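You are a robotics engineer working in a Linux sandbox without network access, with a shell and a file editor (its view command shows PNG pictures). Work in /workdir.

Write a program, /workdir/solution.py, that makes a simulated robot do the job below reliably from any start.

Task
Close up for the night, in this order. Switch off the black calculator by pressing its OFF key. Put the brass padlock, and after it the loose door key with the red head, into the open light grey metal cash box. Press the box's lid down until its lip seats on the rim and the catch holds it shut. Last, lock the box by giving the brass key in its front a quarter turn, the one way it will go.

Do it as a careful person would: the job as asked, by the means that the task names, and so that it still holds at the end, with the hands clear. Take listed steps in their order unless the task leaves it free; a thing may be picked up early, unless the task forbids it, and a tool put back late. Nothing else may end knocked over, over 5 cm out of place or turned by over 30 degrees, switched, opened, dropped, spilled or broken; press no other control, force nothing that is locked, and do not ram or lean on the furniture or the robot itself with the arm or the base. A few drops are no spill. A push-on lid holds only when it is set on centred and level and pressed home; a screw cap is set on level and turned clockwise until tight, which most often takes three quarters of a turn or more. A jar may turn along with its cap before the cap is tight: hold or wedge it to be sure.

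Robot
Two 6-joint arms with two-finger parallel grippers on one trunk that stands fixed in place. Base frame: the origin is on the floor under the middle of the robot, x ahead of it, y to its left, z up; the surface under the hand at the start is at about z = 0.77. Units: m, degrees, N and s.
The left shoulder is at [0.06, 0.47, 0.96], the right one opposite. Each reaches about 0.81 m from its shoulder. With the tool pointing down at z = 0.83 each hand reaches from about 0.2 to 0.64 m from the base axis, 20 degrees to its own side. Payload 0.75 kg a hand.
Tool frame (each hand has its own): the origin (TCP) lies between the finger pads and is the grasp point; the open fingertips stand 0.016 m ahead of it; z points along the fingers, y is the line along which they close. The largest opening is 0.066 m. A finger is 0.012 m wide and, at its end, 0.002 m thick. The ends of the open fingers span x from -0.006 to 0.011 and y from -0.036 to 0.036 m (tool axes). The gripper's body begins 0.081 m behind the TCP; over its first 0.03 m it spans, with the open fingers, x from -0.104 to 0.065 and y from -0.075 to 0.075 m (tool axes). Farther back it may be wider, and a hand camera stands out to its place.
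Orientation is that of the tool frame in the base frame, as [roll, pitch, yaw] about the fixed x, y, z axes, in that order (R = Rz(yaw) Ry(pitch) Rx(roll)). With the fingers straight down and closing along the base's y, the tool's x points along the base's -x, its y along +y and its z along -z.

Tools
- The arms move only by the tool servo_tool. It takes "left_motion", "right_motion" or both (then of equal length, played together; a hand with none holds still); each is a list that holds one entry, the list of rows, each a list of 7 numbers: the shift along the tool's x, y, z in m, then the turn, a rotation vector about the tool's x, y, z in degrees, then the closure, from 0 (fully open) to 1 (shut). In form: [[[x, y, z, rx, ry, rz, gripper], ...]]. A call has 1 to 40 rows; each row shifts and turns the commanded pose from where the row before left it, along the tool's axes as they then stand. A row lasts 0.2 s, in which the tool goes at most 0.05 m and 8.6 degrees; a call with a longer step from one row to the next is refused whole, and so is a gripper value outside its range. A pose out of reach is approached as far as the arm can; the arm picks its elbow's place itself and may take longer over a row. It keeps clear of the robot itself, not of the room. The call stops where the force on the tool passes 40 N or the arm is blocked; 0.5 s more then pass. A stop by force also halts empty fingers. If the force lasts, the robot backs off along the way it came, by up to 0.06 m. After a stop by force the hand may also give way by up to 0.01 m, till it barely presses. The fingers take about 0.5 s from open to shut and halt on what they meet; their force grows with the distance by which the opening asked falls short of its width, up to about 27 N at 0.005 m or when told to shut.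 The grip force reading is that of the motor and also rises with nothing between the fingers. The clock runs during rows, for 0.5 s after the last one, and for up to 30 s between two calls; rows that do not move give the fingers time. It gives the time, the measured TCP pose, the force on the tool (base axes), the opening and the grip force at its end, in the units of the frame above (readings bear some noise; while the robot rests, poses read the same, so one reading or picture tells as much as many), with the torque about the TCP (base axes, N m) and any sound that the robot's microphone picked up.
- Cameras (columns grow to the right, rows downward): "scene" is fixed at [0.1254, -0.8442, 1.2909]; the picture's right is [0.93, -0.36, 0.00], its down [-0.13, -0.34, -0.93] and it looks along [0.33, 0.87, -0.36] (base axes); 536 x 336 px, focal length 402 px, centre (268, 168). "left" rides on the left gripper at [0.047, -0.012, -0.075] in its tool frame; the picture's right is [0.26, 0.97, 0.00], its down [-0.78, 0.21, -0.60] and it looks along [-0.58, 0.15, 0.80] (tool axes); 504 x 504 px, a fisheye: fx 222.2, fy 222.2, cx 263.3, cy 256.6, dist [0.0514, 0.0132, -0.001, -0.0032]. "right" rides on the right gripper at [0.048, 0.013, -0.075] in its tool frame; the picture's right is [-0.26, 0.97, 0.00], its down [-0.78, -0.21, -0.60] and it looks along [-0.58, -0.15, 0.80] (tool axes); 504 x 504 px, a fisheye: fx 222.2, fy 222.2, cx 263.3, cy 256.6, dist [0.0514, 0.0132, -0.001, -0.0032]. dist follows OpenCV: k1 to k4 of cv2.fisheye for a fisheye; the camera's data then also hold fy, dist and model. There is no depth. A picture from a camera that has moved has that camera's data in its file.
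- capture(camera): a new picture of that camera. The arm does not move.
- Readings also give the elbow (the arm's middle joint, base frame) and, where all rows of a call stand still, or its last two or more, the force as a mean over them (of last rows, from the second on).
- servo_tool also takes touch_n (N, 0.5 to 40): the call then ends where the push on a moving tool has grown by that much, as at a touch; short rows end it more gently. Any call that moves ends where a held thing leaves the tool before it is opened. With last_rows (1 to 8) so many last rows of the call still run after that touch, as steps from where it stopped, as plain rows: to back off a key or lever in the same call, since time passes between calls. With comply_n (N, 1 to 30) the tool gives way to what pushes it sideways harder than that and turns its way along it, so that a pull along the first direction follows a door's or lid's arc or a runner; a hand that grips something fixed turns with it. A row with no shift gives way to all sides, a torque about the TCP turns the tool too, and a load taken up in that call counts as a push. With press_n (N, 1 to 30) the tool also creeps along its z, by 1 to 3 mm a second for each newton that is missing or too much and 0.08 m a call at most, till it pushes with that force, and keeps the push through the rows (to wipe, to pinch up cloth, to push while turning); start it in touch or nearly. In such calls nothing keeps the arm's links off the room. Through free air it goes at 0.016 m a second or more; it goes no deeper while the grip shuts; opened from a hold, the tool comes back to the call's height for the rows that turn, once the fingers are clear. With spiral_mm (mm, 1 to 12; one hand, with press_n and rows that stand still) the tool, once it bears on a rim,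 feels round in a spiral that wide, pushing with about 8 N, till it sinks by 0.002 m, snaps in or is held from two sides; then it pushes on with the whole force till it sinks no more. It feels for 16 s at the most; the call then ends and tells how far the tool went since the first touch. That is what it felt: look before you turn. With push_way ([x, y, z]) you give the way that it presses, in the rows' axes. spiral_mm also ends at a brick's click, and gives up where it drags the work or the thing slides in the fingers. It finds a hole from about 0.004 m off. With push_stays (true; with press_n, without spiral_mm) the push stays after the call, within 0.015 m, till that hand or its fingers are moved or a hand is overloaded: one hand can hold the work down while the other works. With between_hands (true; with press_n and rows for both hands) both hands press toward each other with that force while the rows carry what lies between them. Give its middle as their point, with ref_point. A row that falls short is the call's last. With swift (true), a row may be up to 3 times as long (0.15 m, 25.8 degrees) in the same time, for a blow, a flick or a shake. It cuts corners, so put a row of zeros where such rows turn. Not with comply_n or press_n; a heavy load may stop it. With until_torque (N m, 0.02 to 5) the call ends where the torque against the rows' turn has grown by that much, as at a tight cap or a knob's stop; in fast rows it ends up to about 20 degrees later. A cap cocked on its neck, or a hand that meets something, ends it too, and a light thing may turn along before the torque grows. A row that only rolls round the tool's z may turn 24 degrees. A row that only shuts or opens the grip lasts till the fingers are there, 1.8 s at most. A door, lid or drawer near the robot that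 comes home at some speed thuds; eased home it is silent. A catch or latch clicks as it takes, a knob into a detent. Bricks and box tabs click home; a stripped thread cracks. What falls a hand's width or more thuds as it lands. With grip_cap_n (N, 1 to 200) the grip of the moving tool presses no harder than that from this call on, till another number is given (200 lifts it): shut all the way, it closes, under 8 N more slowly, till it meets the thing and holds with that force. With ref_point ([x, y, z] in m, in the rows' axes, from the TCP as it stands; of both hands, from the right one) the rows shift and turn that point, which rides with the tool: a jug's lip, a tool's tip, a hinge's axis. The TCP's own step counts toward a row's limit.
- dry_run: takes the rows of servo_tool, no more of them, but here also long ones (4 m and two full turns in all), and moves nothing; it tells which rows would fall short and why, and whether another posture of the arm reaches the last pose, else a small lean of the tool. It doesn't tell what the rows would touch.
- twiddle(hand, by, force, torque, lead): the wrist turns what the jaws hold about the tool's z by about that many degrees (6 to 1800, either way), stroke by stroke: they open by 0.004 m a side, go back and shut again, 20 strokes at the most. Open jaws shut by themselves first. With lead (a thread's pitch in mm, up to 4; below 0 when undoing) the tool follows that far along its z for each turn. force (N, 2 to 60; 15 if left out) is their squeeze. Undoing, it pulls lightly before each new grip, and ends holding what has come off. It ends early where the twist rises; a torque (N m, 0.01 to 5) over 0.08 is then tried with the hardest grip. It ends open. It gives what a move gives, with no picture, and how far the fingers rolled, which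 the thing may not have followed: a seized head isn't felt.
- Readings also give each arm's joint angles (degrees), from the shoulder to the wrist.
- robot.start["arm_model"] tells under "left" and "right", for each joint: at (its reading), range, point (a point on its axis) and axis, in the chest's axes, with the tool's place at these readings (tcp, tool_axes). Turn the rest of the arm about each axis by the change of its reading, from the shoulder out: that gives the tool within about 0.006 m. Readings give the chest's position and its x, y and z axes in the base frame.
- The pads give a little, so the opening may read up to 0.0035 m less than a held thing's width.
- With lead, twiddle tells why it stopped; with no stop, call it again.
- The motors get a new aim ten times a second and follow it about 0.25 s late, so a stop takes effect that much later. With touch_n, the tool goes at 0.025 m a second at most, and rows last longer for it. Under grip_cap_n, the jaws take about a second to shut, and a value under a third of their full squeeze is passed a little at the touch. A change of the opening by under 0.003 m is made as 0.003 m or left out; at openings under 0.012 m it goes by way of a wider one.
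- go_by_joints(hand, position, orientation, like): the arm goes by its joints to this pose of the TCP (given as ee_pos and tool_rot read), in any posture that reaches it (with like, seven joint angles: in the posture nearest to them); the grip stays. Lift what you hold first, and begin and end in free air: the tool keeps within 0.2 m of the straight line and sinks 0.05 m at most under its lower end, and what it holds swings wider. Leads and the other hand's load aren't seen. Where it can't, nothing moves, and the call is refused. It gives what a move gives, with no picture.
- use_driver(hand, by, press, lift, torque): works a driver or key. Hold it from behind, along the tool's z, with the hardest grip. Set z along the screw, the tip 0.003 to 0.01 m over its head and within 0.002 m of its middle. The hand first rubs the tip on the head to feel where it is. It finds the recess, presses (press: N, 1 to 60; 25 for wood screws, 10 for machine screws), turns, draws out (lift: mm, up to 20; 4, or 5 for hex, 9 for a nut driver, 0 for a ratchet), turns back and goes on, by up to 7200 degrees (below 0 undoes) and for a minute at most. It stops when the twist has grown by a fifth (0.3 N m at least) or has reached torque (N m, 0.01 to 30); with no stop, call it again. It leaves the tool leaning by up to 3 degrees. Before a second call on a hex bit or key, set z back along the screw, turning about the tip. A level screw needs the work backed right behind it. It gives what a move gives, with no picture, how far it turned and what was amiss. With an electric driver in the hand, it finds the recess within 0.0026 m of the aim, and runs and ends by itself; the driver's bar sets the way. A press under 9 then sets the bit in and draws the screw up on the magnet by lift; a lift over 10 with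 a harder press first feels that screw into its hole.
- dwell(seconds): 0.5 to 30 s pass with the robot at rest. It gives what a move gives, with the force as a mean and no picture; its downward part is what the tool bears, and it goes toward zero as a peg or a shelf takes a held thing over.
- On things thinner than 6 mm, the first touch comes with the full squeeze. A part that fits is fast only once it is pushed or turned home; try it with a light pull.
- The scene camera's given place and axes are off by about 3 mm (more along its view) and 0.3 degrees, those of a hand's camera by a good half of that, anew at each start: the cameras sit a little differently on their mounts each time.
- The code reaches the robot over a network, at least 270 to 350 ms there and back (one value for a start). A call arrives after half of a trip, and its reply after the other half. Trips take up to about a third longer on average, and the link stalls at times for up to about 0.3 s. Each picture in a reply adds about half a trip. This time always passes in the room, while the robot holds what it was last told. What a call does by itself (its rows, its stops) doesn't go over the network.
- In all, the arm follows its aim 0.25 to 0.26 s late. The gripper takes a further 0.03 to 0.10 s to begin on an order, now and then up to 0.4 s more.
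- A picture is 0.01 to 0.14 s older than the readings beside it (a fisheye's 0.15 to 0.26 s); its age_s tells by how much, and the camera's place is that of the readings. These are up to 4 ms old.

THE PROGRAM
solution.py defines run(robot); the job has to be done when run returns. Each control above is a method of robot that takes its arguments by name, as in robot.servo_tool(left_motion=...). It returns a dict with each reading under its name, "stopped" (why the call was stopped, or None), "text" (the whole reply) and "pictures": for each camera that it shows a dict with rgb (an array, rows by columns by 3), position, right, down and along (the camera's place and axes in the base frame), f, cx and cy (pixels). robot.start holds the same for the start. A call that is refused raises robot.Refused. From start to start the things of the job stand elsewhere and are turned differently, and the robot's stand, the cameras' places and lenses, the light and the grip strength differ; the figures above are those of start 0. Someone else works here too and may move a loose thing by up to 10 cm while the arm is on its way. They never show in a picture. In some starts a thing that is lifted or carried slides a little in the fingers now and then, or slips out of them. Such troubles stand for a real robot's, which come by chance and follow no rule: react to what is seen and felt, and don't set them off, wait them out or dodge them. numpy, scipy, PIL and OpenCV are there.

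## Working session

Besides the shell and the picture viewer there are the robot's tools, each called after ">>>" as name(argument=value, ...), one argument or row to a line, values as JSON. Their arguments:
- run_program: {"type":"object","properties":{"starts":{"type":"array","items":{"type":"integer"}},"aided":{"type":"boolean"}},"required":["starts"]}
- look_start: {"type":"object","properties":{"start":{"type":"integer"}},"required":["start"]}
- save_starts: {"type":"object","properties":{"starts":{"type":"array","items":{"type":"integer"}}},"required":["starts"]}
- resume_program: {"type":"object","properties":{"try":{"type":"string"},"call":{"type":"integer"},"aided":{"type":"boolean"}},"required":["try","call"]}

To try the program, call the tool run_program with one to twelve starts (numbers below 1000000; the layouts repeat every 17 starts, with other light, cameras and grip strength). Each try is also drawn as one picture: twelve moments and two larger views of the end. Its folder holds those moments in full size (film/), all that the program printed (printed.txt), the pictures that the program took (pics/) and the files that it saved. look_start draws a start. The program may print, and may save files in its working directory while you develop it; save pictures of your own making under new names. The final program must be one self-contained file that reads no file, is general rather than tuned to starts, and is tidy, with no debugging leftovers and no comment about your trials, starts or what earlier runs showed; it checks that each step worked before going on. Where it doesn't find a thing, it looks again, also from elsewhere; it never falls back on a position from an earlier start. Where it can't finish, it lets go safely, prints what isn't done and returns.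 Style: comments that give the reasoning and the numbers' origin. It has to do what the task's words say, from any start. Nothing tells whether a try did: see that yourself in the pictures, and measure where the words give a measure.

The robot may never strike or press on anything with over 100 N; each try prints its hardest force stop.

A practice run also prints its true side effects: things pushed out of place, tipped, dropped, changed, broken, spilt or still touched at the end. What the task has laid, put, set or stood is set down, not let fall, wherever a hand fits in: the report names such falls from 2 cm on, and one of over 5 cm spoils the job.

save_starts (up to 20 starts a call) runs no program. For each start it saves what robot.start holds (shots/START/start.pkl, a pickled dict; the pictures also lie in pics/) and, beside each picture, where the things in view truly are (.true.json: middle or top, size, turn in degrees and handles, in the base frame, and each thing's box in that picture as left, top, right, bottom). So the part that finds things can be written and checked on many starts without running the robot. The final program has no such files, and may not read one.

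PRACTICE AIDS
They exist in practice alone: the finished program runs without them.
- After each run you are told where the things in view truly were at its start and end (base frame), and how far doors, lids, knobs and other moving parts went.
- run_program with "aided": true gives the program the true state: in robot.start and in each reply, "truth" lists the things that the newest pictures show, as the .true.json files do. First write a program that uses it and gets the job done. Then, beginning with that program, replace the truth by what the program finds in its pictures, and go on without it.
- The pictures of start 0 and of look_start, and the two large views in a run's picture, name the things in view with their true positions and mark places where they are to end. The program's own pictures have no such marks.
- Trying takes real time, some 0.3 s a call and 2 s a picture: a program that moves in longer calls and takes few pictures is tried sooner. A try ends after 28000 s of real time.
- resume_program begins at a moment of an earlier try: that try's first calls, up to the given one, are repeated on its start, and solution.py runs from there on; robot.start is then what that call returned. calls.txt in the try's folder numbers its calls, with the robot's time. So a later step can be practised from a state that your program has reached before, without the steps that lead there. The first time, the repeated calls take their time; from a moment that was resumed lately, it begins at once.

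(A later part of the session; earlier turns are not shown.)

>>> run_program(
  starts=[3060,3061,3062,3063,3064,3065,3066,3067,3075],
)

```text
start 3060: the program ran to its end; ended at 347 s after 176 calls; force stops 0; side effects: none; picture: runs/028_start3060/film.png
truly, at the start (base frame, m): off key middle [0.665, -0.183, 0.787], slid to -0.0 (shut 0.0, open 0.002); padlock middle [0.421, -0.281, 0.779], turned -155.0 degrees; cash box top [0.5, 0.07, 0.775], turned -90.0 degrees; door key middle [0.476, -0.142, 0.772], turned 3.0 degrees; cash box lid middle [0.63, 0.071, 0.905], turned to 105.0 degrees (shut 0.0, open 105.0); cash box key middle [0.393, 0.07, 0.804], turned to 90.0 degrees (shut 0.0, open 90.0); lace mat middle [0.37, -0.19, 0.771], turned -89.0 degrees; cash box middle [0.5, 0.07, 0.798], turned -90.0 degrees
truly, at the end (base frame, m): off key middle [0.665, -0.183, 0.787], slid to -0.0 (shut 0.0, open 0.002); cash box lid middle [0.5, 0.07, 0.848], turned to -0.0 degrees (shut 0.0, open 105.0); cash box key middle [0.395, 0.075, 0.804], turned to 0.0 degrees (shut 0.0, open 90.0); lace mat middle [0.365, -0.196, 0.771], turned -90.0 degrees; fibre tag middle [0.61, 0.39, 0.771], turned -74.0 degrees; fibre tag middle [0.61, 0.31, 0.771], turned -82.0 degrees; fibre tag middle [0.61, 0.23, 0.771], turned -90.0 degrees; tape roll middle [0.58, 0.58, 0.794], turned -90.0 degrees; cash box middle [0.503, 0.069, 0.798], turned -93.0 degrees
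truly, parts that move: off key slides from 0 (shut) to 2 (open) mm: -0 at the start, -0 to 1.7 on the way, -0 at the end; cash box lid turns from 0 (shut) to 105 (open) degrees: 105 at the start, -0 to 105 on the way, -0 at the end; cash box key turns from 0 (shut) to 90 (open) degrees: 90 at the start, -0 to 90 on the way, 0 at the end; clear key slides from 0 (shut) to 2 (open) mm: -0 at the start, -0 to -0 on the way, -0 at the end; equals key slides from 0 (shut) to 2 (open) mm: -0 at the start, -0 to -0 on the way, -0 at the end; minus key slides from 0 (shut) to 2 (open) mm: -0 at the start, -0 to -0 on the way, -0 at the end; point key slides from 0 (shut) to 2 (open) mm: -0 at the start, -0 to -0 on the way, -0 at the end; plus key slides from 0 (shut) to 2 (open) mm: -0 at the start, -0 to -0 on the way, -0 at the end
The calculator is off; the padlock and the door key are locked in the cash box.

start 3061: the program ran to its end; ended at 340 s after 171 calls; force stops 0; side effects: none; picture: runs/028_start3061/film.png
truly, at the start (base frame, m): padlock middle [0.351, -0.185, 0.779], turned 21.0 degrees; cash box top [0.5, 0.12, 0.775], turned -90.0 degrees; door key middle [0.452, -0.098, 0.772], turned -95.0 degrees; cash box lid middle [0.63, 0.121, 0.905], turned to 105.0 degrees (shut 0.0, open 105.0); cash box key middle [0.393, 0.12, 0.804], turned to 90.0 degrees (shut 0.0, open 90.0); lace mat middle [0.37, -0.14, 0.771], turned -88.0 degrees; cash box middle [0.5, 0.12, 0.798], turned -90.0 degrees
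truly, at the end (base frame, m): off key middle [0.665, -0.133, 0.787], slid to -0.0 (shut 0.0, open 0.002); cash box lid middle [0.502, 0.12, 0.848], turned to -0.0 degrees (shut 0.0, open 105.0); cash box key middle [0.397, 0.122, 0.804], turned to 0.0 degrees (shut 0.0, open 90.0); lace mat middle [0.379, -0.139, 0.771], turned -88.0 degrees; fibre tag middle [0.61, 0.36, 0.771], turned -82.0 degrees; cash box middle [0.504, 0.119, 0.798], turned -92.0 degrees; fibre tag middle [0.61, 0.28, 0.771], turned -90.0 degrees; fibre tag middle [0.61, 0.44, 0.771], turned -74.0 degrees
truly, parts that move: cash box lid turns from 0 (shut) to 105 (open) degrees: 105 at the start, -0 to 105 on the way, -0 at the end; cash box key turns from 0 (shut) to 90 (open) degrees: 90 at the start, -0 to 90 on the way, 0 at the end; off key slides from 0 (shut) to 2 (open) mm: -0 at the start, -0 to 1.7 on the way, -0 at the end; clear key slides from 0 (shut) to 2 (open) mm: -0 at the start, -0 to -0 on the way, -0 at the end; minus key slides from 0 (shut) to 2 (open) mm: -0 at the start, -0 to -0 on the way, -0 at the end; equals key slides from 0 (shut) to 2 (open) mm: -0 at the start, -0 to -0 on the way, -0 at the end; plus key slides from 0 (shut) to 2 (open) mm: -0 at the start, -0 to -0 on the way, -0 at the end; divide key slides from 0 (shut) to 2 (open) mm: -0 at the start, -0 to -0 on the way, -0 at the end
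The calculator is off; the padlock and the door key are locked in the cash box.

start 3062: the program ran to its end; ended at 335 s after 173 calls; force stops 0; side effects: none; picture: runs/028_start3062/film.png
truly, at the start (base frame, m): off key middle [0.665, -0.183, 0.787], slid to -0.0 (shut 0.0, open 0.002); padlock middle [0.346, -0.103, 0.779], turned 119.0 degrees; cash box top [0.5, 0.07, 0.775], turned -90.0 degrees; door key middle [0.481, -0.135, 0.772], turned -155.0 degrees; cash box lid middle [0.63, 0.071, 0.905], turned to 105.0 degrees (shut 0.0, open 105.0); cash box key middle [0.393, 0.07, 0.804], turned to 90.0 degrees (shut 0.0, open 90.0); lace mat middle [0.37, -0.19, 0.771], turned -89.0 degrees; cash box middle [0.5, 0.07, 0.798], turned -90.0 degrees
truly, at the end (base frame, m): off key middle [0.665, -0.183, 0.787], slid to -0.0 (shut 0.0, open 0.002); cash box lid middle [0.501, 0.067, 0.848], turned to -0.0 degrees (shut 0.0, open 105.0); cash box key middle [0.396, 0.072, 0.804], turned to -0.0 degrees (shut 0.0, open 90.0); lace mat middle [0.372, -0.191, 0.771], turned -88.0 degrees; fibre tag middle [0.61, 0.39, 0.771], turned -74.0 degrees; fibre tag middle [0.61, 0.31, 0.771], turned -82.0 degrees; fibre tag middle [0.61, 0.23, 0.771], turned -90.0 degrees; tape roll middle [0.58, 0.58, 0.794], turned -90.0 degrees; cash box middle [0.503, 0.067, 0.798], turned -93.0 degrees
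truly, parts that move: off key slides from 0 (shut) to 2 (open) mm: -0 at the start, -0 to 1.9 on the way, -0 at the end; cash box lid turns from 0 (shut) to 105 (open) degrees: 105 at the start, -0 to 105 on the way, -0 at the end; cash box key turns from 0 (shut) to 90 (open) degrees: 90 at the start, -0 to 90 on the way, -0 at the end; clear key slides from 0 (shut) to 2 (open) mm: -0 at the start, -0 to -0 on the way, -0 at the end; equals key slides from 0 (shut) to 2 (open) mm: -0 at the start, -0 to -0 on the way, -0 at the end; minus key slides from 0 (shut) to 2 (open) mm: -0 at the start, -0 to -0 on the way, -0 at the end; point key slides from 0 (shut) to 2 (open) mm: -0 at the start, -0 to -0 on the way, -0 at the end; plus key slides from 0 (shut) to 2 (open) mm: -0 at the start, -0 to -0 on the way, -0 at the end
The calculator is off; the padlock and the door key are locked in the cash box.

start 3063: the program ran to its end; ended at 346 s after 173 calls; force stops 0; side effects: none; picture: runs/028_start3063/film.png
truly, at the start (base frame, m): padlock middle [0.385, -0.181, 0.779], turned -113.0 degrees; cash box top [0.5, 0.12, 0.775], turned -90.0 degrees; door key middle [0.418, -0.106, 0.772], turned -122.0 degrees; cash box lid middle [0.63, 0.121, 0.905], turned to 105.0 degrees (shut 0.0, open 105.0); cash box key middle [0.393, 0.12, 0.804], turned to 90.0 degrees (shut 0.0, open 90.0); cash box middle [0.5, 0.12, 0.798], turned -90.0 degrees
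truly, at the end (base frame, m): off key middle [0.665, -0.133, 0.787], slid to -0.0 (shut 0.0, open 0.002); cash box lid middle [0.503, 0.121, 0.848], turned to -0.0 degrees (shut 0.0, open 105.0); cash box key middle [0.398, 0.127, 0.804], turned to -0.0 degrees (shut 0.0, open 90.0); lace mat middle [0.376, -0.141, 0.771], turned -89.0 degrees; fibre tag middle [0.61, 0.36, 0.771], turned -82.0 degrees; cash box middle [0.505, 0.12, 0.798], turned -94.0 degrees; fibre tag middle [0.61, 0.44, 0.771], turned -74.0 degrees
truly, parts that move: cash box lid turns from 0 (shut) to 105 (open) degrees: 105 at the start, -0 to 105 on the way, -0 at the end; cash box key turns from 0 (shut) to 90 (open) degrees: 90 at the start, -0 to 90 on the way, -0 at the end; off key slides from 0 (shut) to 2 (open) mm: -0 at the start, -0 to 1.7 on the way, -0 at the end; clear key slides from 0 (shut) to 2 (open) mm: -0 at the start, -0 to -0 on the way, -0 at the end; equals key slides from 0 (shut) to 2 (open) mm: -0 at the start, -0 to -0 on the way, -0 at the end; minus key slides from 0 (shut) to 2 (open) mm: -0 at the start, -0 to -0 on the way, -0 at the end; plus key slides from 0 (shut) to 2 (open) mm: -0 at the start, -0 to -0 on the way, -0 at the end; point key slides from 0 (shut) to 2 (open) mm: -0 at the start, -0 to -0 on the way, -0 at the end
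The calculator is off; the padlock and the door key are locked in the cash box.

start 3064: the program ran to its end; ended at 427 s after 221 calls; force stops 0; side effects: none; picture: runs/028_start3064/film.png
truly, at the start (base frame, m): off key middle [0.665, -0.233, 0.787], slid to -0.0 (shut 0.0, open 0.002); padlock middle [0.34, -0.1, 0.779], turned -151.0 degrees; cash box top [0.5, 0.02, 0.775], turned -90.0 degrees; door key middle [0.465, -0.18, 0.772], turned 5.0 degrees; cash box lid middle [0.63, 0.021, 0.905], turned to 105.0 degrees (shut 0.0, open 105.0); cash box key middle [0.393, 0.02, 0.804], turned to 90.0 degrees (shut 0.0, open 90.0); cash box middle [0.5, 0.02, 0.798], turned -90.0 degrees
truly, at the end (base frame, m): off key middle [0.666, -0.232, 0.787], slid to -0.0 (shut 0.0, open 0.002); cash box lid middle [0.502, 0.018, 0.848], turned to -0.0 degrees (shut 0.0, open 105.0); cash box key middle [0.397, 0.023, 0.804], turned to -0.0 degrees (shut 0.0, open 90.0); lace mat middle [0.371, -0.24, 0.771], turned -89.0 degrees; tape roll middle [0.58, 0.53, 0.794], turned -90.0 degrees; fibre tag middle [0.61, 0.34, 0.771], turned -74.0 degrees; fibre tag middle [0.61, 0.26, 0.771], turned -82.0 degrees; fibre tag middle [0.61, 0.18, 0.771], turned -90.0 degrees; divide key middle [0.663, -0.212, 0.787], slid to -0.0 (shut 0.0, open 0.002)
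truly, parts that move: off key slides from 0 (shut) to 2 (open) mm: -0 at the start, -0 to 2 on the way, -0 at the end; cash box lid turns from 0 (shut) to 105 (open) degrees: 105 at the start, -0 to 105 on the way, -0 at the end; cash box key turns from 0 (shut) to 90 (open) degrees: 90 at the start, -0 to 90 on the way, -0 at the end; clear key slides from 0 (shut) to 2 (open) mm: -0 at the start, -0 to -0 on the way, -0 at the end; minus key slides from 0 (shut) to 2 (open) mm: -0 at the start, -0 to -0 on the way, -0 at the end; equals key slides from 0 (shut) to 2 (open) mm: -0 at the start, -0 to -0 on the way, -0 at the end; divide key slides from 0 (shut) to 2 (open) mm: -0 at the start, -0 to -0 on the way, -0 at the end; plus key slides from 0 (shut) to 2 (open) mm: -0 at the start, -0 to -0 on the way, -0 at the end
The padlock slipped out of the hand.
The calculator is off; the padlock and the door key are locked in the cash box.

start 3065: the program ran to its end; ended at 352 s after 187 calls; force stops 0; side effects: none; picture: runs/028_start3065/film.png
truly, at the start (base frame, m): off key middle [0.665, -0.183, 0.787], slid to -0.0 (shut 0.0, open 0.002); padlock middle [0.413, -0.146, 0.779], turned -46.0 degrees; cash box top [0.5, 0.07, 0.775], turned -90.0 degrees; door key middle [0.49, -0.15, 0.772], turned -90.0 degrees; cash box lid middle [0.63, 0.071, 0.905], turned to 105.0 degrees (shut 0.0, open 105.0); cash box key middle [0.393, 0.07, 0.804], turned to 90.0 degrees (shut 0.0, open 90.0); lace mat middle [0.37, -0.19, 0.771], turned -88.0 degrees; cash box middle [0.5, 0.07, 0.798], turned -90.0 degrees
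truly, at the end (base frame, m): off key middle [0.665, -0.183, 0.787], slid to -0.0 (shut 0.0, open 0.002); cash box lid middle [0.502, 0.072, 0.848], turned to -0.0 degrees (shut 0.0, open 105.0); cash box key middle [0.397, 0.077, 0.804], turned to -0.0 degrees (shut 0.0, open 90.0); lace mat middle [0.379, -0.19, 0.771], turned -88.0 degrees; fibre tag middle [0.61, 0.39, 0.771], turned -74.0 degrees; fibre tag middle [0.61, 0.31, 0.771], turned -82.0 degrees; fibre tag middle [0.61, 0.23, 0.771], turned -90.0 degrees; tape roll middle [0.58, 0.58, 0.794], turned -90.0 degrees; cash box middle [0.504, 0.072, 0.798], turned -93.0 degrees
truly, parts that move: off key slides from 0 (shut) to 2 (open) mm: -0 at the start, -0 to 2 on the way, -0 at the end; cash box lid turns from 0 (shut) to 105 (open) degrees: 105 at the start, -0 to 105 on the way, -0 at the end; cash box key turns from 0 (shut) to 90 (open) degrees: 90 at the start, -0 to 90 on the way, -0 at the end; clear key slides from 0 (shut) to 2 (open) mm: -0 at the start, -0 to -0 on the way, -0 at the end; equals key slides from 0 (shut) to 2 (open) mm: -0 at the start, -0 to -0 on the way, -0 at the end; minus key slides from 0 (shut) to 2 (open) mm: -0 at the start, -0 to -0 on the way, -0 at the end; point key slides from 0 (shut) to 2 (open) mm: -0 at the start, -0 to -0 on the way, -0 at the end; plus key slides from 0 (shut) to 2 (open) mm: -0 at the start, -0 to -0 on the way, -0 at the end
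The calculator is off; the padlock and the door key are locked in the cash box.

start 3066: the program ran to its end; ended at 339 s after 175 calls; force stops 0; side effects: none; picture: runs/028_start3066/film.png
truly, at the start (base frame, m): off key middle [0.665, -0.283, 0.787], slid to -0.0 (shut 0.0, open 0.002); padlock middle [0.435, -0.331, 0.779], turned -137.0 degrees; cash box top [0.5, -0.03, 0.775], turned -90.0 degrees; door key middle [0.479, -0.244, 0.772], turned -26.0 degrees; cash box lid middle [0.63, -0.029, 0.905], turned to 105.0 degrees (shut 0.0, open 105.0); cash box key middle [0.393, -0.03, 0.804], turned to 90.0 degrees (shut 0.0, open 90.0); lace mat middle [0.37, -0.29, 0.771], turned -88.0 degrees; cash box middle [0.5, -0.03, 0.798], turned -90.0 degrees; minus key middle [0.658, -0.241, 0.787], slid to -0.0 (shut 0.0, open 0.002); divide key middle [0.661, -0.262, 0.787], slid to -0.0 (shut 0.0, open 0.002); clear key middle [0.655, -0.22, 0.787], slid to -0.0 (shut 0.0, open 0.002); plus key middle [0.679, -0.238, 0.787], slid to -0.0 (shut 0.0, open 0.002); lace mat middle [0.665, -0.265, 0.771], turned -89.0 degrees; times key middle [0.683, -0.258, 0.787], slid to -0.0 (shut 0.0, open 0.002); equals key middle [0.676, -0.217, 0.787], slid to -0.0 (shut 0.0, open 0.002); percent key middle [0.686, -0.279, 0.787], slid to -0.0 (shut 0.0, open 0.002)
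truly, at the end (base frame, m): off key middle [0.664, -0.283, 0.787], slid to -0.0 (shut 0.0, open 0.002); cash box lid middle [0.5, -0.031, 0.848], turned to -0.0 degrees (shut 0.0, open 105.0); cash box key middle [0.395, -0.027, 0.804], turned to -0.0 degrees (shut 0.0, open 90.0); lace mat middle [0.374, -0.284, 0.771], turned -88.0 degrees; tape roll middle [0.58, 0.48, 0.794], turned -90.0 degrees; fibre tag middle [0.61, 0.29, 0.771], turned -74.0 degrees; fibre tag middle [0.61, 0.21, 0.771], turned -82.0 degrees; divide key middle [0.661, -0.262, 0.787], slid to -0.0 (shut 0.0, open 0.002); tape roll middle [0.59, 0.6, 0.794], turned -90.0 degrees; minus key middle [0.658, -0.241, 0.787], slid to -0.0 (shut 0.0, open 0.002); clear key middle [0.655, -0.221, 0.787], slid to -0.0 (shut 0.0, open 0.002); lace mat middle [0.665, -0.265, 0.771], turned -89.0 degrees
truly, parts that move: off key slides from 0 (shut) to 2 (open) mm: -0 at the start, -0 to 1.4 on the way, -0 at the end; cash box lid turns from 0 (shut) to 105 (open) degrees: 105 at the start, -0 to 105 on the way, -0 at the end; cash box key turns from 0 (shut) to 90 (open) degrees: 90 at the start, -0 to 90 on the way, -0 at the end; minus key slides from 0 (shut) to 2 (open) mm: -0 at the start, -0 to -0 on the way, -0 at the end; divide key slides from 0 (shut) to 2 (open) mm: -0 at the start, -0 to -0 on the way, -0 at the end; clear key slides from 0 (shut) to 2 (open) mm: -0 at the start, -0 to -0 on the way, -0 at the end; plus key slides from 0 (shut) to 2 (open) mm: -0 at the start, -0 to -0 on the way, -0 at the end; times key slides from 0 (shut) to 2 (open) mm: -0 at the start, -0 to -0 on the way, -0 at the end
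The calculator is off; the padlock and the door key are locked in the cash box.

start 3067: the program ran to its end; ended at 336 s after 170 calls; force stops 0; side effects: none; picture: runs/028_start3067/film.png
truly, at the start (base frame, m): off key middle [0.665, -0.183, 0.787], slid to -0.0 (shut 0.0, open 0.002); padlock middle [0.309, -0.185, 0.779], turned -125.0 degrees; cash box top [0.5, 0.07, 0.775], turned -90.0 degrees; door key middle [0.464, -0.151, 0.772], turned -116.0 degrees; cash box lid middle [0.63, 0.071, 0.905], turned to 105.0 degrees (shut 0.0, open 105.0); cash box key middle [0.393, 0.07, 0.804], turned to 90.0 degrees (shut 0.0, open 90.0); lace mat middle [0.37, -0.19, 0.771], turned -88.0 degrees; cash box middle [0.5, 0.07, 0.798], turned -90.0 degrees
truly, at the end (base frame, m): off key middle [0.664, -0.183, 0.787], slid to -0.0 (shut 0.0, open 0.002); cash box lid middle [0.502, 0.067, 0.848], turned to -0.0 degrees (shut 0.0, open 105.0); cash box key middle [0.397, 0.073, 0.804], turned to 0.0 degrees (shut 0.0, open 90.0); lace mat middle [0.377, -0.193, 0.771], turned -88.0 degrees; fibre tag middle [0.61, 0.39, 0.771], turned -74.0 degrees; fibre tag middle [0.61, 0.31, 0.771], turned -82.0 degrees; fibre tag middle [0.61, 0.23, 0.771], turned -90.0 degrees; tape roll middle [0.58, 0.58, 0.794], turned -90.0 degrees; cash box middle [0.504, 0.066, 0.798], turned -93.0 degrees
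truly, parts that move: off key slides from 0 (shut) to 2 (open) mm: -0 at the start, -0 to 1.3 on the way, -0 at the end; cash box lid turns from 0 (shut) to 105 (open) degrees: 105 at the start, -0 to 105 on the way, -0 at the end; cash box key turns from 0 (shut) to 90 (open) degrees: 90 at the start, -0 to 90 on the way, 0 at the end; clear key slides from 0 (shut) to 2 (open) mm: -0 at the start, -0 to -0 on the way, -0 at the end; equals key slides from 0 (shut) to 2 (open) mm: -0 at the start, -0 to -0 on the way, -0 at the end; minus key slides from 0 (shut) to 2 (open) mm: -0 at the start, -0 to -0 on the way, -0 at the end; point key slides from 0 (shut) to 2 (open) mm: -0 at the start, -0 to -0 on the way, -0 at the end; plus key slides from 0 (shut) to 2 (open) mm: -0 at the start, -0 to -0 on the way, -0 at the end
The calculator is off; the padlock and the door key are locked in the cash box.

start 3075: the program ran to its end; ended at 358 s after 180 calls; force stops 0; side effects: none; picture: runs/028_start3075/film.png
truly, at the start (base frame, m): off key middle [0.715, -0.183, 0.787], slid to -0.0 (shut 0.0, open 0.002); padlock middle [0.476, -0.233, 0.779], turned -71.0 degrees; cash box top [0.55, 0.07, 0.775], turned -90.0 degrees; door key middle [0.495, -0.154, 0.772], turned 33.0 degrees; cash box lid middle [0.68, 0.071, 0.905], turned to 105.0 degrees (shut 0.0, open 105.0); cash box key middle [0.443, 0.07, 0.804], turned to 90.0 degrees (shut 0.0, open 90.0); cash box middle [0.55, 0.07, 0.798], turned -90.0 degrees
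truly, at the end (base frame, m): off key middle [0.714, -0.183, 0.787], slid to -0.0 (shut 0.0, open 0.002); cash box lid middle [0.548, 0.07, 0.848], turned to -0.0 degrees (shut 0.0, open 105.0); cash box key middle [0.443, 0.073, 0.804], turned to 0.0 degrees (shut 0.0, open 90.0); lace mat middle [0.423, -0.191, 0.771], turned -89.0 degrees; fibre tag middle [0.66, 0.39, 0.771], turned -74.0 degrees; fibre tag middle [0.66, 0.31, 0.771], turned -82.0 degrees
truly, parts that move: off key slides from 0 (shut) to 2 (open) mm: -0 at the start, -0 to 2 on the way, -0 at the end; cash box lid turns from 0 (shut) to 105 (open) degrees: 105 at the start, -0 to 105 on the way, -0 at the end; cash box key turns from 0 (shut) to 90 (open) degrees: 90 at the start, -0 to 90 on the way, 0 at the end; clear key slides from 0 (shut) to 2 (open) mm: -0 at the start, -0 to -0 on the way, -0 at the end; equals key slides from 0 (shut) to 2 (open) mm: -0 at the start, -0 to -0 on the way, -0 at the end; divide key slides from 0 (shut) to 2 (open) mm: -0 at the start, -0 to -0 on the way, -0 at the end; plus key slides from 0 (shut) to 2 (open) mm: -0 at the start, -0 to -0 on the way, -0 at the end; minus key slides from 0 (shut) to 2 (open) mm: -0 at the start, -0 to -0 on the way, -0 at the end
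The calculator is off; the padlock and the door key are locked in the cash box.
```

>>> run_program(
  starts=[3068,3069,3070,3071,3072,3073,3074,3076],
)

```text
start 3068: the program ran to its end; ended at 316 s after 160 calls; force stops 0; side effects: key was dropped, not set down; door key was let fall 8 cm into its place; picture: runs/029_start3068/film.png
truly, at the start (base frame, m): off key middle [0.665, -0.233, 0.787], slid to -0.0 (shut 0.0, open 0.002); padlock middle [0.354, -0.178, 0.779], turned 15.0 degrees; cash box top [0.5, 0.02, 0.775], turned -90.0 degrees; door key middle [0.453, -0.201, 0.772], turned 155.0 degrees; cash box lid middle [0.63, 0.021, 0.905], turned to 105.0 degrees (shut 0.0, open 105.0); cash box key middle [0.393, 0.02, 0.804], turned to 90.0 degrees (shut 0.0, open 90.0); lace mat middle [0.37, -0.24, 0.771], turned -88.0 degrees; cash box middle [0.5, 0.02, 0.798], turned -90.0 degrees
truly, at the end (base frame, m): off key middle [0.664, -0.233, 0.787], slid to -0.0 (shut 0.0, open 0.002); cash box lid middle [0.502, 0.019, 0.848], turned to -0.0 degrees (shut 0.0, open 105.0); cash box key middle [0.397, 0.024, 0.804], turned to -0.0 degrees (shut 0.0, open 90.0); lace mat middle [0.374, -0.234, 0.771], turned -88.0 degrees; fibre tag middle [0.61, 0.34, 0.771], turned -74.0 degrees; tape roll middle [0.58, 0.53, 0.794], turned -90.0 degrees; fibre tag middle [0.61, 0.26, 0.771], turned -82.0 degrees; fibre tag middle [0.61, 0.18, 0.771], turned -90.0 degrees
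truly, parts that move: off key slides from 0 (shut) to 2 (open) mm: -0 at the start, -0 to 2 on the way, -0 at the end; cash box lid turns from 0 (shut) to 105 (open) degrees: 105 at the start, -0 to 105 on the way, -0 at the end; cash box key turns from 0 (shut) to 90 (open) degrees: 90 at the start, -0 to 90 on the way, -0 at the end; clear key slides from 0 (shut) to 2 (open) mm: -0 at the start, -0 to -0 on the way, -0 at the end; minus key slides from 0 (shut) to 2 (open) mm: -0 at the start, -0 to -0 on the way, -0 at the end; equals key slides from 0 (shut) to 2 (open) mm: -0 at the start, -0 to -0 on the way, -0 at the end; divide key slides from 0 (shut) to 2 (open) mm: -0 at the start, -0 to -0 on the way, -0 at the end; plus key slides from 0 (shut) to 2 (open) mm: -0 at the start, -0 to -0 on the way, -0 at the end
The door key slipped out of the hand.
The calculator is off; the padlock and the door key are locked in the cash box.

start 3069: the program ran to its end; ended at 343 s after 174 calls; force stops 0; side effects: none; picture: runs/029_start3069/film.png
truly, at the start (base frame, m): padlock middle [0.412, -0.318, 0.779], turned 79.0 degrees; cash box top [0.5, 0.02, 0.775], turned -90.0 degrees; door key middle [0.455, -0.194, 0.772], turned -85.0 degrees; cash box lid middle [0.63, 0.021, 0.905], turned to 105.0 degrees (shut 0.0, open 105.0); cash box key middle [0.393, 0.02, 0.804], turned to 90.0 degrees (shut 0.0, open 90.0); cash box middle [0.5, 0.02, 0.798], turned -90.0 degrees
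truly, at the end (base frame, m): off key middle [0.665, -0.233, 0.787], slid to -0.0 (shut 0.0, open 0.002); cash box lid middle [0.5, 0.019, 0.848], turned to -0.0 degrees (shut 0.0, open 105.0); cash box key middle [0.395, 0.023, 0.804], turned to -0.0 degrees (shut 0.0, open 90.0); lace mat middle [0.374, -0.239, 0.771], turned -89.0 degrees; fibre tag middle [0.61, 0.34, 0.771], turned -74.0 degrees; fibre tag middle [0.61, 0.26, 0.771], turned -82.0 degrees; fibre tag middle [0.61, 0.18, 0.771], turned -90.0 degrees; divide key middle [0.661, -0.212, 0.787], slid to -0.0 (shut 0.0, open 0.002)
truly, parts that move: cash box lid turns from 0 (shut) to 105 (open) degrees: 105 at the start, -0 to 105 on the way, -0 at the end; cash box key turns from 0 (shut) to 90 (open) degrees: 90 at the start, -0 to 90 on the way, -0 at the end; off key slides from 0 (shut) to 2 (open) mm: -0 at the start, -0 to 2 on the way, -0 at the end; clear key slides from 0 (shut) to 2 (open) mm: -0 at the start, -0 to -0 on the way, -0 at the end; minus key slides from 0 (shut) to 2 (open) mm: -0 at the start, -0 to -0 on the way, -0 at the end; divide key slides from 0 (shut) to 2 (open) mm: -0 at the start, -0 to -0 on the way, -0 at the end; plus key slides from 0 (shut) to 2 (open) mm: -0 at the start, -0 to -0 on the way, -0 at the end; equals key slides from 0 (shut) to 2 (open) mm: -0 at the start, -0 to -0 on the way, -0 at the end
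The calculator is off; the padlock and the door key are locked in the cash box.

start 3070: the program ran to its end; ended at 334 s after 173 calls; force stops 0; side effects: none; picture: runs/029_start3070/film.png
truly, at the start (base frame, m): padlock middle [0.411, -0.27, 0.779], turned 47.0 degrees; cash box top [0.5, 0.07, 0.775], turned -90.0 degrees; door key middle [0.463, -0.139, 0.772], turned -100.0 degrees; cash box lid middle [0.63, 0.071, 0.905], turned to 105.0 degrees (shut 0.0, open 105.0); cash box key middle [0.393, 0.07, 0.804], turned to 90.0 degrees (shut 0.0, open 90.0); lace mat middle [0.37, -0.19, 0.771], turned -89.0 degrees; cash box middle [0.5, 0.07, 0.798], turned -90.0 degrees
truly, at the end (base frame, m): off key middle [0.665, -0.183, 0.787], slid to -0.0 (shut 0.0, open 0.002); cash box lid middle [0.501, 0.063, 0.848], turned to -0.0 degrees (shut 0.0, open 105.0); cash box key middle [0.397, 0.07, 0.804], turned to -0.0 degrees (shut 0.0, open 90.0); lace mat middle [0.37, -0.19, 0.771], turned -88.0 degrees; fibre tag middle [0.61, 0.39, 0.771], turned -74.0 degrees; fibre tag middle [0.61, 0.31, 0.771], turned -82.0 degrees; fibre tag middle [0.61, 0.23, 0.771], turned -90.0 degrees; cash box middle [0.504, 0.062, 0.798], turned -94.0 degrees
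truly, parts that move: cash box lid turns from 0 (shut) to 105 (open) degrees: 105 at the start, -0 to 105 on the way, -0 at the end; cash box key turns from 0 (shut) to 90 (open) degrees: 90 at the start, -0 to 90 on the way, -0 at the end; off key slides from 0 (shut) to 2 (open) mm: -0 at the start, -0 to 1.4 on the way, -0 at the end; clear key slides from 0 (shut) to 2 (open) mm: -0 at the start, -0 to -0 on the way, -0 at the end; equals key slides from 0 (shut) to 2 (open) mm: -0 at the start, -0 to -0 on the way, -0 at the end; minus key slides from 0 (shut) to 2 (open) mm: -0 at the start, -0 to -0 on the way, -0 at the end; plus key slides from 0 (shut) to 2 (open) mm: -0 at the start, -0 to -0 on the way, -0 at the end; divide key slides from 0 (shut) to 2 (open) mm: -0 at the start, -0 to -0 on the way, -0 at the end
The calculator is off; the padlock and the door key are locked in the cash box.

start 3071: the program ran to its end; ended at 348 s after 178 calls; force stops 0; side effects: none; picture: runs/029_start3071/film.png
truly, at the start (base frame, m): off key middle [0.665, -0.283, 0.787], slid to -0.0 (shut 0.0, open 0.002); padlock middle [0.438, -0.326, 0.779], turned 18.0 degrees; cash box top [0.5, -0.03, 0.775], turned -90.0 degrees; door key middle [0.416, -0.249, 0.772], turned -161.0 degrees; cash box lid middle [0.63, -0.029, 0.905], turned to 105.0 degrees (shut 0.0, open 105.0); cash box key middle [0.393, -0.03, 0.804], turned to 90.0 degrees (shut 0.0, open 90.0); lace mat middle [0.37, -0.29, 0.771], turned -88.0 degrees; cash box middle [0.5, -0.03, 0.798], turned -90.0 degrees
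truly, at the end (base frame, m): off key middle [0.665, -0.283, 0.787], slid to -0.0 (shut 0.0, open 0.002); cash box lid middle [0.497, -0.028, 0.848], turned to -0.0 degrees (shut 0.0, open 105.0); cash box key middle [0.392, -0.026, 0.804], turned to -0.0 degrees (shut 0.0, open 90.0); lace mat middle [0.373, -0.296, 0.771], turned -88.0 degrees; tape roll middle [0.58, 0.48, 0.794], turned -90.0 degrees; fibre tag middle [0.61, 0.29, 0.771], turned -74.0 degrees; fibre tag middle [0.61, 0.21, 0.771], turned -82.0 degrees; tape roll middle [0.59, 0.6, 0.794], turned -90.0 degrees; divide key middle [0.661, -0.262, 0.787], slid to -0.0 (shut 0.0, open 0.002); minus key middle [0.658, -0.241, 0.787], slid to -0.0 (shut 0.0, open 0.002); clear key middle [0.655, -0.22, 0.787], slid to -0.0 (shut 0.0, open 0.002)
truly, parts that move: off key slides from 0 (shut) to 2 (open) mm: -0 at the start, -0 to 1.1 on the way, -0 at the end; cash box lid turns from 0 (shut) to 105 (open) degrees: 105 at the start, -0 to 105 on the way, -0 at the end; cash box key turns from 0 (shut) to 90 (open) degrees: 90 at the start, -0 to 90 on the way, -0 at the end; clear key slides from 0 (shut) to 2 (open) mm: -0 at the start, -0 to -0 on the way, -0 at the end; minus key slides from 0 (shut) to 2 (open) mm: -0 at the start, -0 to -0 on the way, -0 at the end; plus key slides from 0 (shut) to 2 (open) mm: -0 at the start, -0 to -0 on the way, -0 at the end; percent key slides from 0 (shut) to 2 (open) mm: -0 at the start, -0 to -0 on the way, -0 at the end; divide key slides from 0 (shut) to 2 (open) mm: -0 at the start, -0 to -0 on the way, -0 at the end
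The calculator is off; the padlock and the door key are locked in the cash box.

start 3072: the program ran to its end; ended at 347 s after 177 calls; force stops 0; side effects: none; picture: runs/029_start3072/film.png
truly, at the start (base frame, m): off key middle [0.665, -0.183, 0.787], slid to -0.0 (shut 0.0, open 0.002); padlock middle [0.442, -0.222, 0.779], turned 44.0 degrees; cash box top [0.5, 0.07, 0.775], turned -90.0 degrees; door key middle [0.47, -0.148, 0.772], turned -15.0 degrees; cash box lid middle [0.63, 0.071, 0.905], turned to 105.0 degrees (shut 0.0, open 105.0); cash box key middle [0.393, 0.07, 0.804], turned to 90.0 degrees (shut 0.0, open 90.0); lace mat middle [0.37, -0.19, 0.771], turned -89.0 degrees; cash box middle [0.5, 0.07, 0.798], turned -90.0 degrees
truly, at the end (base frame, m): off key middle [0.665, -0.182, 0.787], slid to -0.0 (shut 0.0, open 0.002); cash box lid middle [0.502, 0.063, 0.848], turned to -0.0 degrees (shut 0.0, open 105.0); cash box key middle [0.397, 0.072, 0.804], turned to -0.0 degrees (shut 0.0, open 90.0); lace mat middle [0.372, -0.183, 0.771], turned -88.0 degrees; fibre tag middle [0.61, 0.39, 0.771], turned -74.0 degrees; fibre tag middle [0.61, 0.31, 0.771], turned -82.0 degrees; fibre tag middle [0.61, 0.23, 0.771], turned -90.0 degrees; tape roll middle [0.58, 0.58, 0.794], turned -90.0 degrees; cash box middle [0.504, 0.062, 0.798], turned -95.0 degrees
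truly, parts that move: off key slides from 0 (shut) to 2 (open) mm: -0 at the start, -0 to 2 on the way, -0 at the end; cash box lid turns from 0 (shut) to 105 (open) degrees: 105 at the start, -0 to 105 on the way, -0 at the end; cash box key turns from 0 (shut) to 90 (open) degrees: 90 at the start, -0 to 90 on the way, -0 at the end; clear key slides from 0 (shut) to 2 (open) mm: -0 at the start, -0 to -0 on the way, -0 at the end; equals key slides from 0 (shut) to 2 (open) mm: -0 at the start, -0 to -0 on the way, -0 at the end; minus key slides from 0 (shut) to 2 (open) mm: -0 at the start, -0 to -0 on the way, -0 at the end; point key slides from 0 (shut) to 2 (open) mm: -0 at the start, -0 to -0 on the way, -0 at the end; divide key slides from 0 (shut) to 2 (open) mm: -0 at the start, -0 to -0 on the way, -0 at the end
The calculator is off; the padlock and the door key are locked in the cash box.

start 3073: the program ran to its end; ended at 340 s after 178 calls; force stops 0; side effects: none; picture: runs/029_start3073/film.png
truly, at the start (base frame, m): off key middle [0.665, -0.233, 0.787], slid to -0.0 (shut 0.0, open 0.002); padlock middle [0.302, -0.11, 0.779], turned 89.0 degrees; cash box top [0.5, 0.02, 0.775], turned -90.0 degrees; door key middle [0.446, -0.184, 0.772], turned -14.0 degrees; cash box lid middle [0.63, 0.021, 0.905], turned to 105.0 degrees (shut 0.0, open 105.0); cash box key middle [0.393, 0.02, 0.804], turned to 90.0 degrees (shut 0.0, open 90.0); cash box middle [0.5, 0.02, 0.798], turned -90.0 degrees
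truly, at the end (base frame, m): off key middle [0.665, -0.233, 0.787], slid to -0.0 (shut 0.0, open 0.002); cash box lid middle [0.502, 0.019, 0.848], turned to -0.0 degrees (shut 0.0, open 105.0); cash box key middle [0.397, 0.024, 0.804], turned to -0.0 degrees (shut 0.0, open 90.0); lace mat middle [0.371, -0.238, 0.771], turned -89.0 degrees; fibre tag middle [0.61, 0.34, 0.771], turned -74.0 degrees; tape roll middle [0.58, 0.53, 0.794], turned -90.0 degrees; fibre tag middle [0.61, 0.26, 0.771], turned -82.0 degrees; fibre tag middle [0.61, 0.18, 0.771], turned -90.0 degrees
truly, parts that move: off key slides from 0 (shut) to 2 (open) mm: -0 at the start, -0 to 1.4 on the way, -0 at the end; cash box lid turns from 0 (shut) to 105 (open) degrees: 105 at the start, -0 to 105 on the way, -0 at the end; cash box key turns from 0 (shut) to 90 (open) degrees: 90 at the start, -0 to 90 on the way, -0 at the end; clear key slides from 0 (shut) to 2 (open) mm: -0 at the start, -0 to -0 on the way, -0 at the end; minus key slides from 0 (shut) to 2 (open) mm: -0 at the start, -0 to -0 on the way, -0 at the end; equals key slides from 0 (shut) to 2 (open) mm: -0 at the start, -0 to -0 on the way, -0 at the end; divide key slides from 0 (shut) to 2 (open) mm: -0 at the start, -0 to -0 on the way, -0 at the end; plus key slides from 0 (shut) to 2 (open) mm: -0 at the start, -0 to -0 on the way, -0 at the end
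The calculator is off; the padlock and the door key are locked in the cash box.

start 3074: the program ran to its end; ended at 336 s after 171 calls; force stops 0; side effects: none; picture: runs/029_start3074/film.png
truly, at the start (base frame, m): off key middle [0.665, -0.183, 0.787], slid to -0.0 (shut 0.0, open 0.002); padlock middle [0.277, -0.08, 0.779], turned -59.0 degrees; cash box top [0.5, 0.07, 0.775], turned -90.0 degrees; door key middle [0.461, -0.135, 0.772], turned -84.0 degrees; cash box lid middle [0.63, 0.071, 0.905], turned to 105.0 degrees (shut 0.0, open 105.0); cash box key middle [0.393, 0.07, 0.804], turned to 90.0 degrees (shut 0.0, open 90.0); cash box middle [0.5, 0.07, 0.798], turned -90.0 degrees
truly, at the end (base frame, m): off key middle [0.664, -0.183, 0.787], slid to -0.0 (shut 0.0, open 0.002); cash box lid middle [0.5, 0.068, 0.848], turned to -0.0 degrees (shut 0.0, open 105.0); cash box key middle [0.395, 0.072, 0.804], turned to -0.0 degrees (shut 0.0, open 90.0); lace mat middle [0.383, -0.193, 0.771], turned -88.0 degrees; fibre tag middle [0.61, 0.39, 0.771], turned -74.0 degrees; fibre tag middle [0.61, 0.31, 0.771], turned -82.0 degrees; tape roll middle [0.58, 0.58, 0.794], turned -90.0 degrees; fibre tag middle [0.61, 0.23, 0.771], turned -90.0 degrees; cash box middle [0.502, 0.068, 0.798], turned -92.0 degrees
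truly, parts that move: off key slides from 0 (shut) to 2 (open) mm: -0 at the start, -0 to 2 on the way, -0 at the end; cash box lid turns from 0 (shut) to 105 (open) degrees: 105 at the start, -0 to 105 on the way, -0 at the end; cash box key turns from 0 (shut) to 90 (open) degrees: 90 at the start, -0 to 90 on the way, -0 at the end; clear key slides from 0 (shut) to 2 (open) mm: -0 at the start, -0 to -0 on the way, -0 at the end; equals key slides from 0 (shut) to 2 (open) mm: -0 at the start, -0 to -0 on the way, -0 at the end; minus key slides from 0 (shut) to 2 (open) mm: -0 at the start, -0 to -0 on the way, -0 at the end; point key slides from 0 (shut) to 2 (open) mm: -0 at the start, -0 to -0 on the way, -0 at the end; plus key slides from 0 (shut) to 2 (open) mm: -0 at the start, -0 to -0 on the way, -0 at the end
The calculator is off; the padlock and the door key are locked in the cash box.

start 3076: the program ran to its end; ended at 337 s after 174 calls; force stops 0; side effects: none; picture: runs/029_start3076/film.png
truly, at the start (base frame, m): off key middle [0.665, -0.233, 0.787], slid to -0.0 (shut 0.0, open 0.002); padlock middle [0.317, -0.238, 0.779], turned -149.0 degrees; cash box top [0.5, 0.02, 0.775], turned -90.0 degrees; door key middle [0.452, -0.211, 0.772], turned -71.0 degrees; cash box lid middle [0.63, 0.021, 0.905], turned to 105.0 degrees (shut 0.0, open 105.0); cash box key middle [0.393, 0.02, 0.804], turned to 90.0 degrees (shut 0.0, open 90.0); lace mat middle [0.37, -0.24, 0.771], turned -88.0 degrees; cash box middle [0.5, 0.02, 0.798], turned -90.0 degrees
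truly, at the end (base frame, m): off key middle [0.664, -0.233, 0.787], slid to -0.0 (shut 0.0, open 0.002); cash box lid middle [0.502, 0.015, 0.848], turned to -0.0 degrees (shut 0.0, open 105.0); cash box key middle [0.397, 0.023, 0.804], turned to 0.0 degrees (shut 0.0, open 90.0); lace mat middle [0.378, -0.238, 0.771], turned -88.0 degrees; fibre tag middle [0.61, 0.34, 0.771], turned -74.0 degrees; tape roll middle [0.58, 0.53, 0.794], turned -90.0 degrees; fibre tag middle [0.61, 0.26, 0.771], turned -82.0 degrees; fibre tag middle [0.61, 0.18, 0.771], turned -90.0 degrees
truly, parts that move: off key slides from 0 (shut) to 2 (open) mm: -0 at the start, -0 to 1.4 on the way, -0 at the end; cash box lid turns from 0 (shut) to 105 (open) degrees: 105 at the start, -0 to 105 on the way, -0 at the end; cash box key turns from 0 (shut) to 90 (open) degrees: 90 at the start, -0 to 90 on the way, 0 at the end; clear key slides from 0 (shut) to 2 (open) mm: -0 at the start, -0 to -0 on the way, -0 at the end; minus key slides from 0 (shut) to 2 (open) mm: -0 at the start, -0 to -0 on the way, -0 at the end; equals key slides from 0 (shut) to 2 (open) mm: -0 at the start, -0 to -0 on the way, -0 at the end; divide key slides from 0 (shut) to 2 (open) mm: -0 at the start, -0 to -0 on the way, -0 at the end; plus key slides from 0 (shut) to 2 (open) mm: -0 at the start, -0 to -0 on the way, -0 at the end
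The calculator is off; the padlock and the door key are locked in the cash box.
```

```bash
cd /workdir && cat > t_view.py <<'EOF'
"""per try: calculator before / after the press, and the last look into the box"""
import glob,json,cv2,numpy as np
tiles=[]
for r in sorted(glob.glob('runs/028_*')+glob.glob('runs/029_*'),key=lambda r:r.split('start')[1]):
    R=sorted(glob.glob(r+'/pics/*_right.png'))[1:]
    before,after,box=R[5],R[7],R[-1]
    row=[cv2.resize(cv2.imread(f)[y:y+h,x:x+w],(W,150),interpolation=cv2.INTER_AREA) for f,(x,y,w,h),W in((before,(170,0,210,210),150),(after,(170,0,210,210),150),(box,(120,0,300,210),214))]
    t=np.hstack(row);cv2.putText(t,r.split('start')[1],(2,14),0,.5,(0,255,255),2);tiles.append(np.pad(t,((0,3),(0,6),(0,0))))
while len(tiles)%3: tiles.append(tiles[0]*0)
cv2.imwrite('v/final.png',np.vstack([np.hstack(tiles[i:i+3]) for i in range(0,len(tiles),3)]))
EOF
python3 t_view.py; md5sum solution.py final.py; cat runs/02[89]_*/printed.txt | sort | uniq -c
```

```text
cd1c1e90c23ba36ef797155366799585  solution.py
cd1c1e90c23ba36ef797155366799585  final.py
     17 The calculator is off; the padlock and the door key are locked in the cash box.
      1 The door key slipped out of the hand.
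      1 The padlock slipped out of the hand.
```

View /workdir/v/final.png

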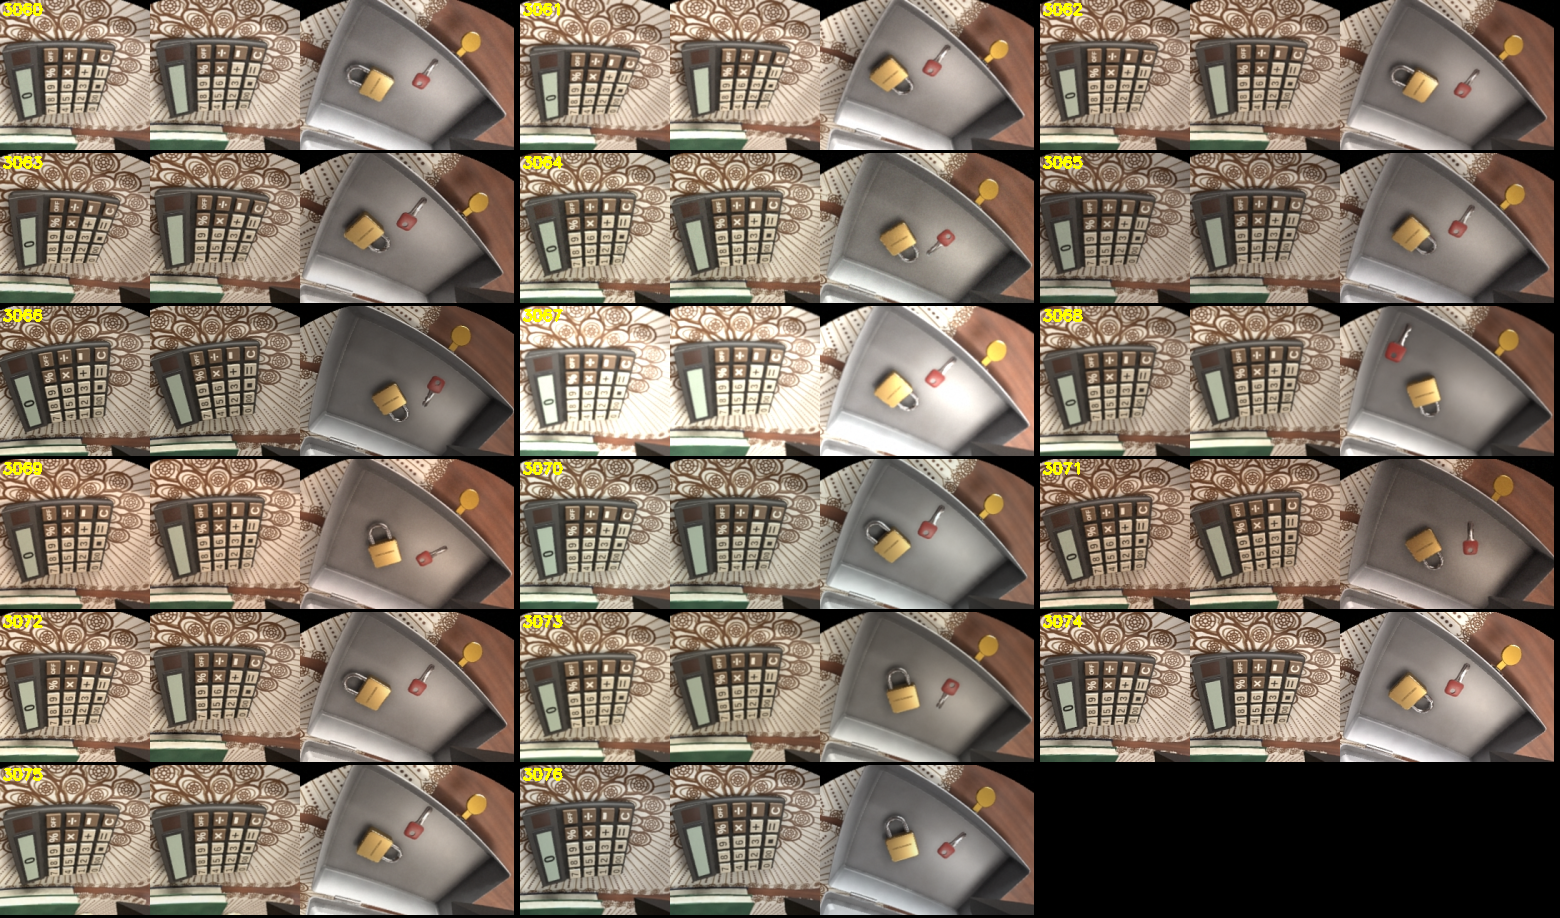

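```bash
cd /workdir && md5sum solution.py final.py && wc -l solution.py && python3 -c "import ast;ast.parse(open('solution.py').read());print('parses')" && grep -nE "open\(|pickle|imwrite|\.save\(|truth|np\.load|json|TODO|debug|start [0-9]|trial" solution.py; grep -nE "^(import|from) " solution.py; sed -n 1,60p solution.py
```

```text
cd1c1e90c23ba36ef797155366799585  solution.py
cd1c1e90c23ba36ef797155366799585  final.py
1275 solution.py
parses
11:import re
13:import cv2
14:import numpy as np
"""Close up for the night: calculator off, padlock and door key into the cash box, lid shut, locked.

The pose readings are several degrees off and the force readings are mostly friction, so:
- the arms are first calibrated from the hand cameras' pictures of the table;
- each thing is found by matching a drawing of it, and found again just before it is touched;
- a touch is told by the hand's height falling behind its command, not by force.

Lengths are in metres and angles in degrees, unless a comment says otherwise. The sizes of the
things are measured in pictures of them. Poses are in the robot's base frame.
"""
import re

import cv2
import numpy as np

TABLE_Z = 0.77          # given height of the table; the calibration refines it
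JOINTS = [0, 1, 3, 4, 5, 6]     # the third of the seven joint readings is a dummy
WRIST = 0.20            # wrist centre to TCP, from the arm model
TIP = 0.016             # the fingertips stand this far ahead of the TCP
OPEN = 0.066            # largest opening
DOWN = np.diag([-1.0, 1.0, -1.0])   # fingers down, closing along the base's y
X, Y, Z = np.eye(3)


class Failed(Exception):
    """A step could not be done; the text says why."""


# ------------------------------------------------------------------ geometry

def rot(vector):
    """Rotation matrix of a rotation vector in radians."""
    return cv2.Rodrigues(np.asarray(vector, float))[0]


def rotvec(matrix):
    """Rotation vector in radians; unlike cv2.Rodrigues, exact for tiny turns too."""
    v = 0.5 * np.array([matrix[2, 1] - matrix[1, 2], matrix[0, 2] - matrix[2, 0],
                        matrix[1, 0] - matrix[0, 1]])
    sine, cosine = np.linalg.norm(v), 0.5 * (np.trace(matrix) - 1)
    if cosine < -0.99:
        return cv2.Rodrigues(matrix)[0].ravel()
    return v * (np.arctan2(sine, cosine) / sine if sine > 1e-9 else 1.0)


def turn(axis, degrees):
    return rot(np.radians(degrees) * np.asarray(axis, float))


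def unit(v):
    return v / np.linalg.norm(v, axis=-1, keepdims=True)


def heading(v):
    return float(np.degrees(np.arctan2(v[1], v[0])))


def wrap(degrees):
    return (degrees + 180.0) % 360.0 - 180.0
```

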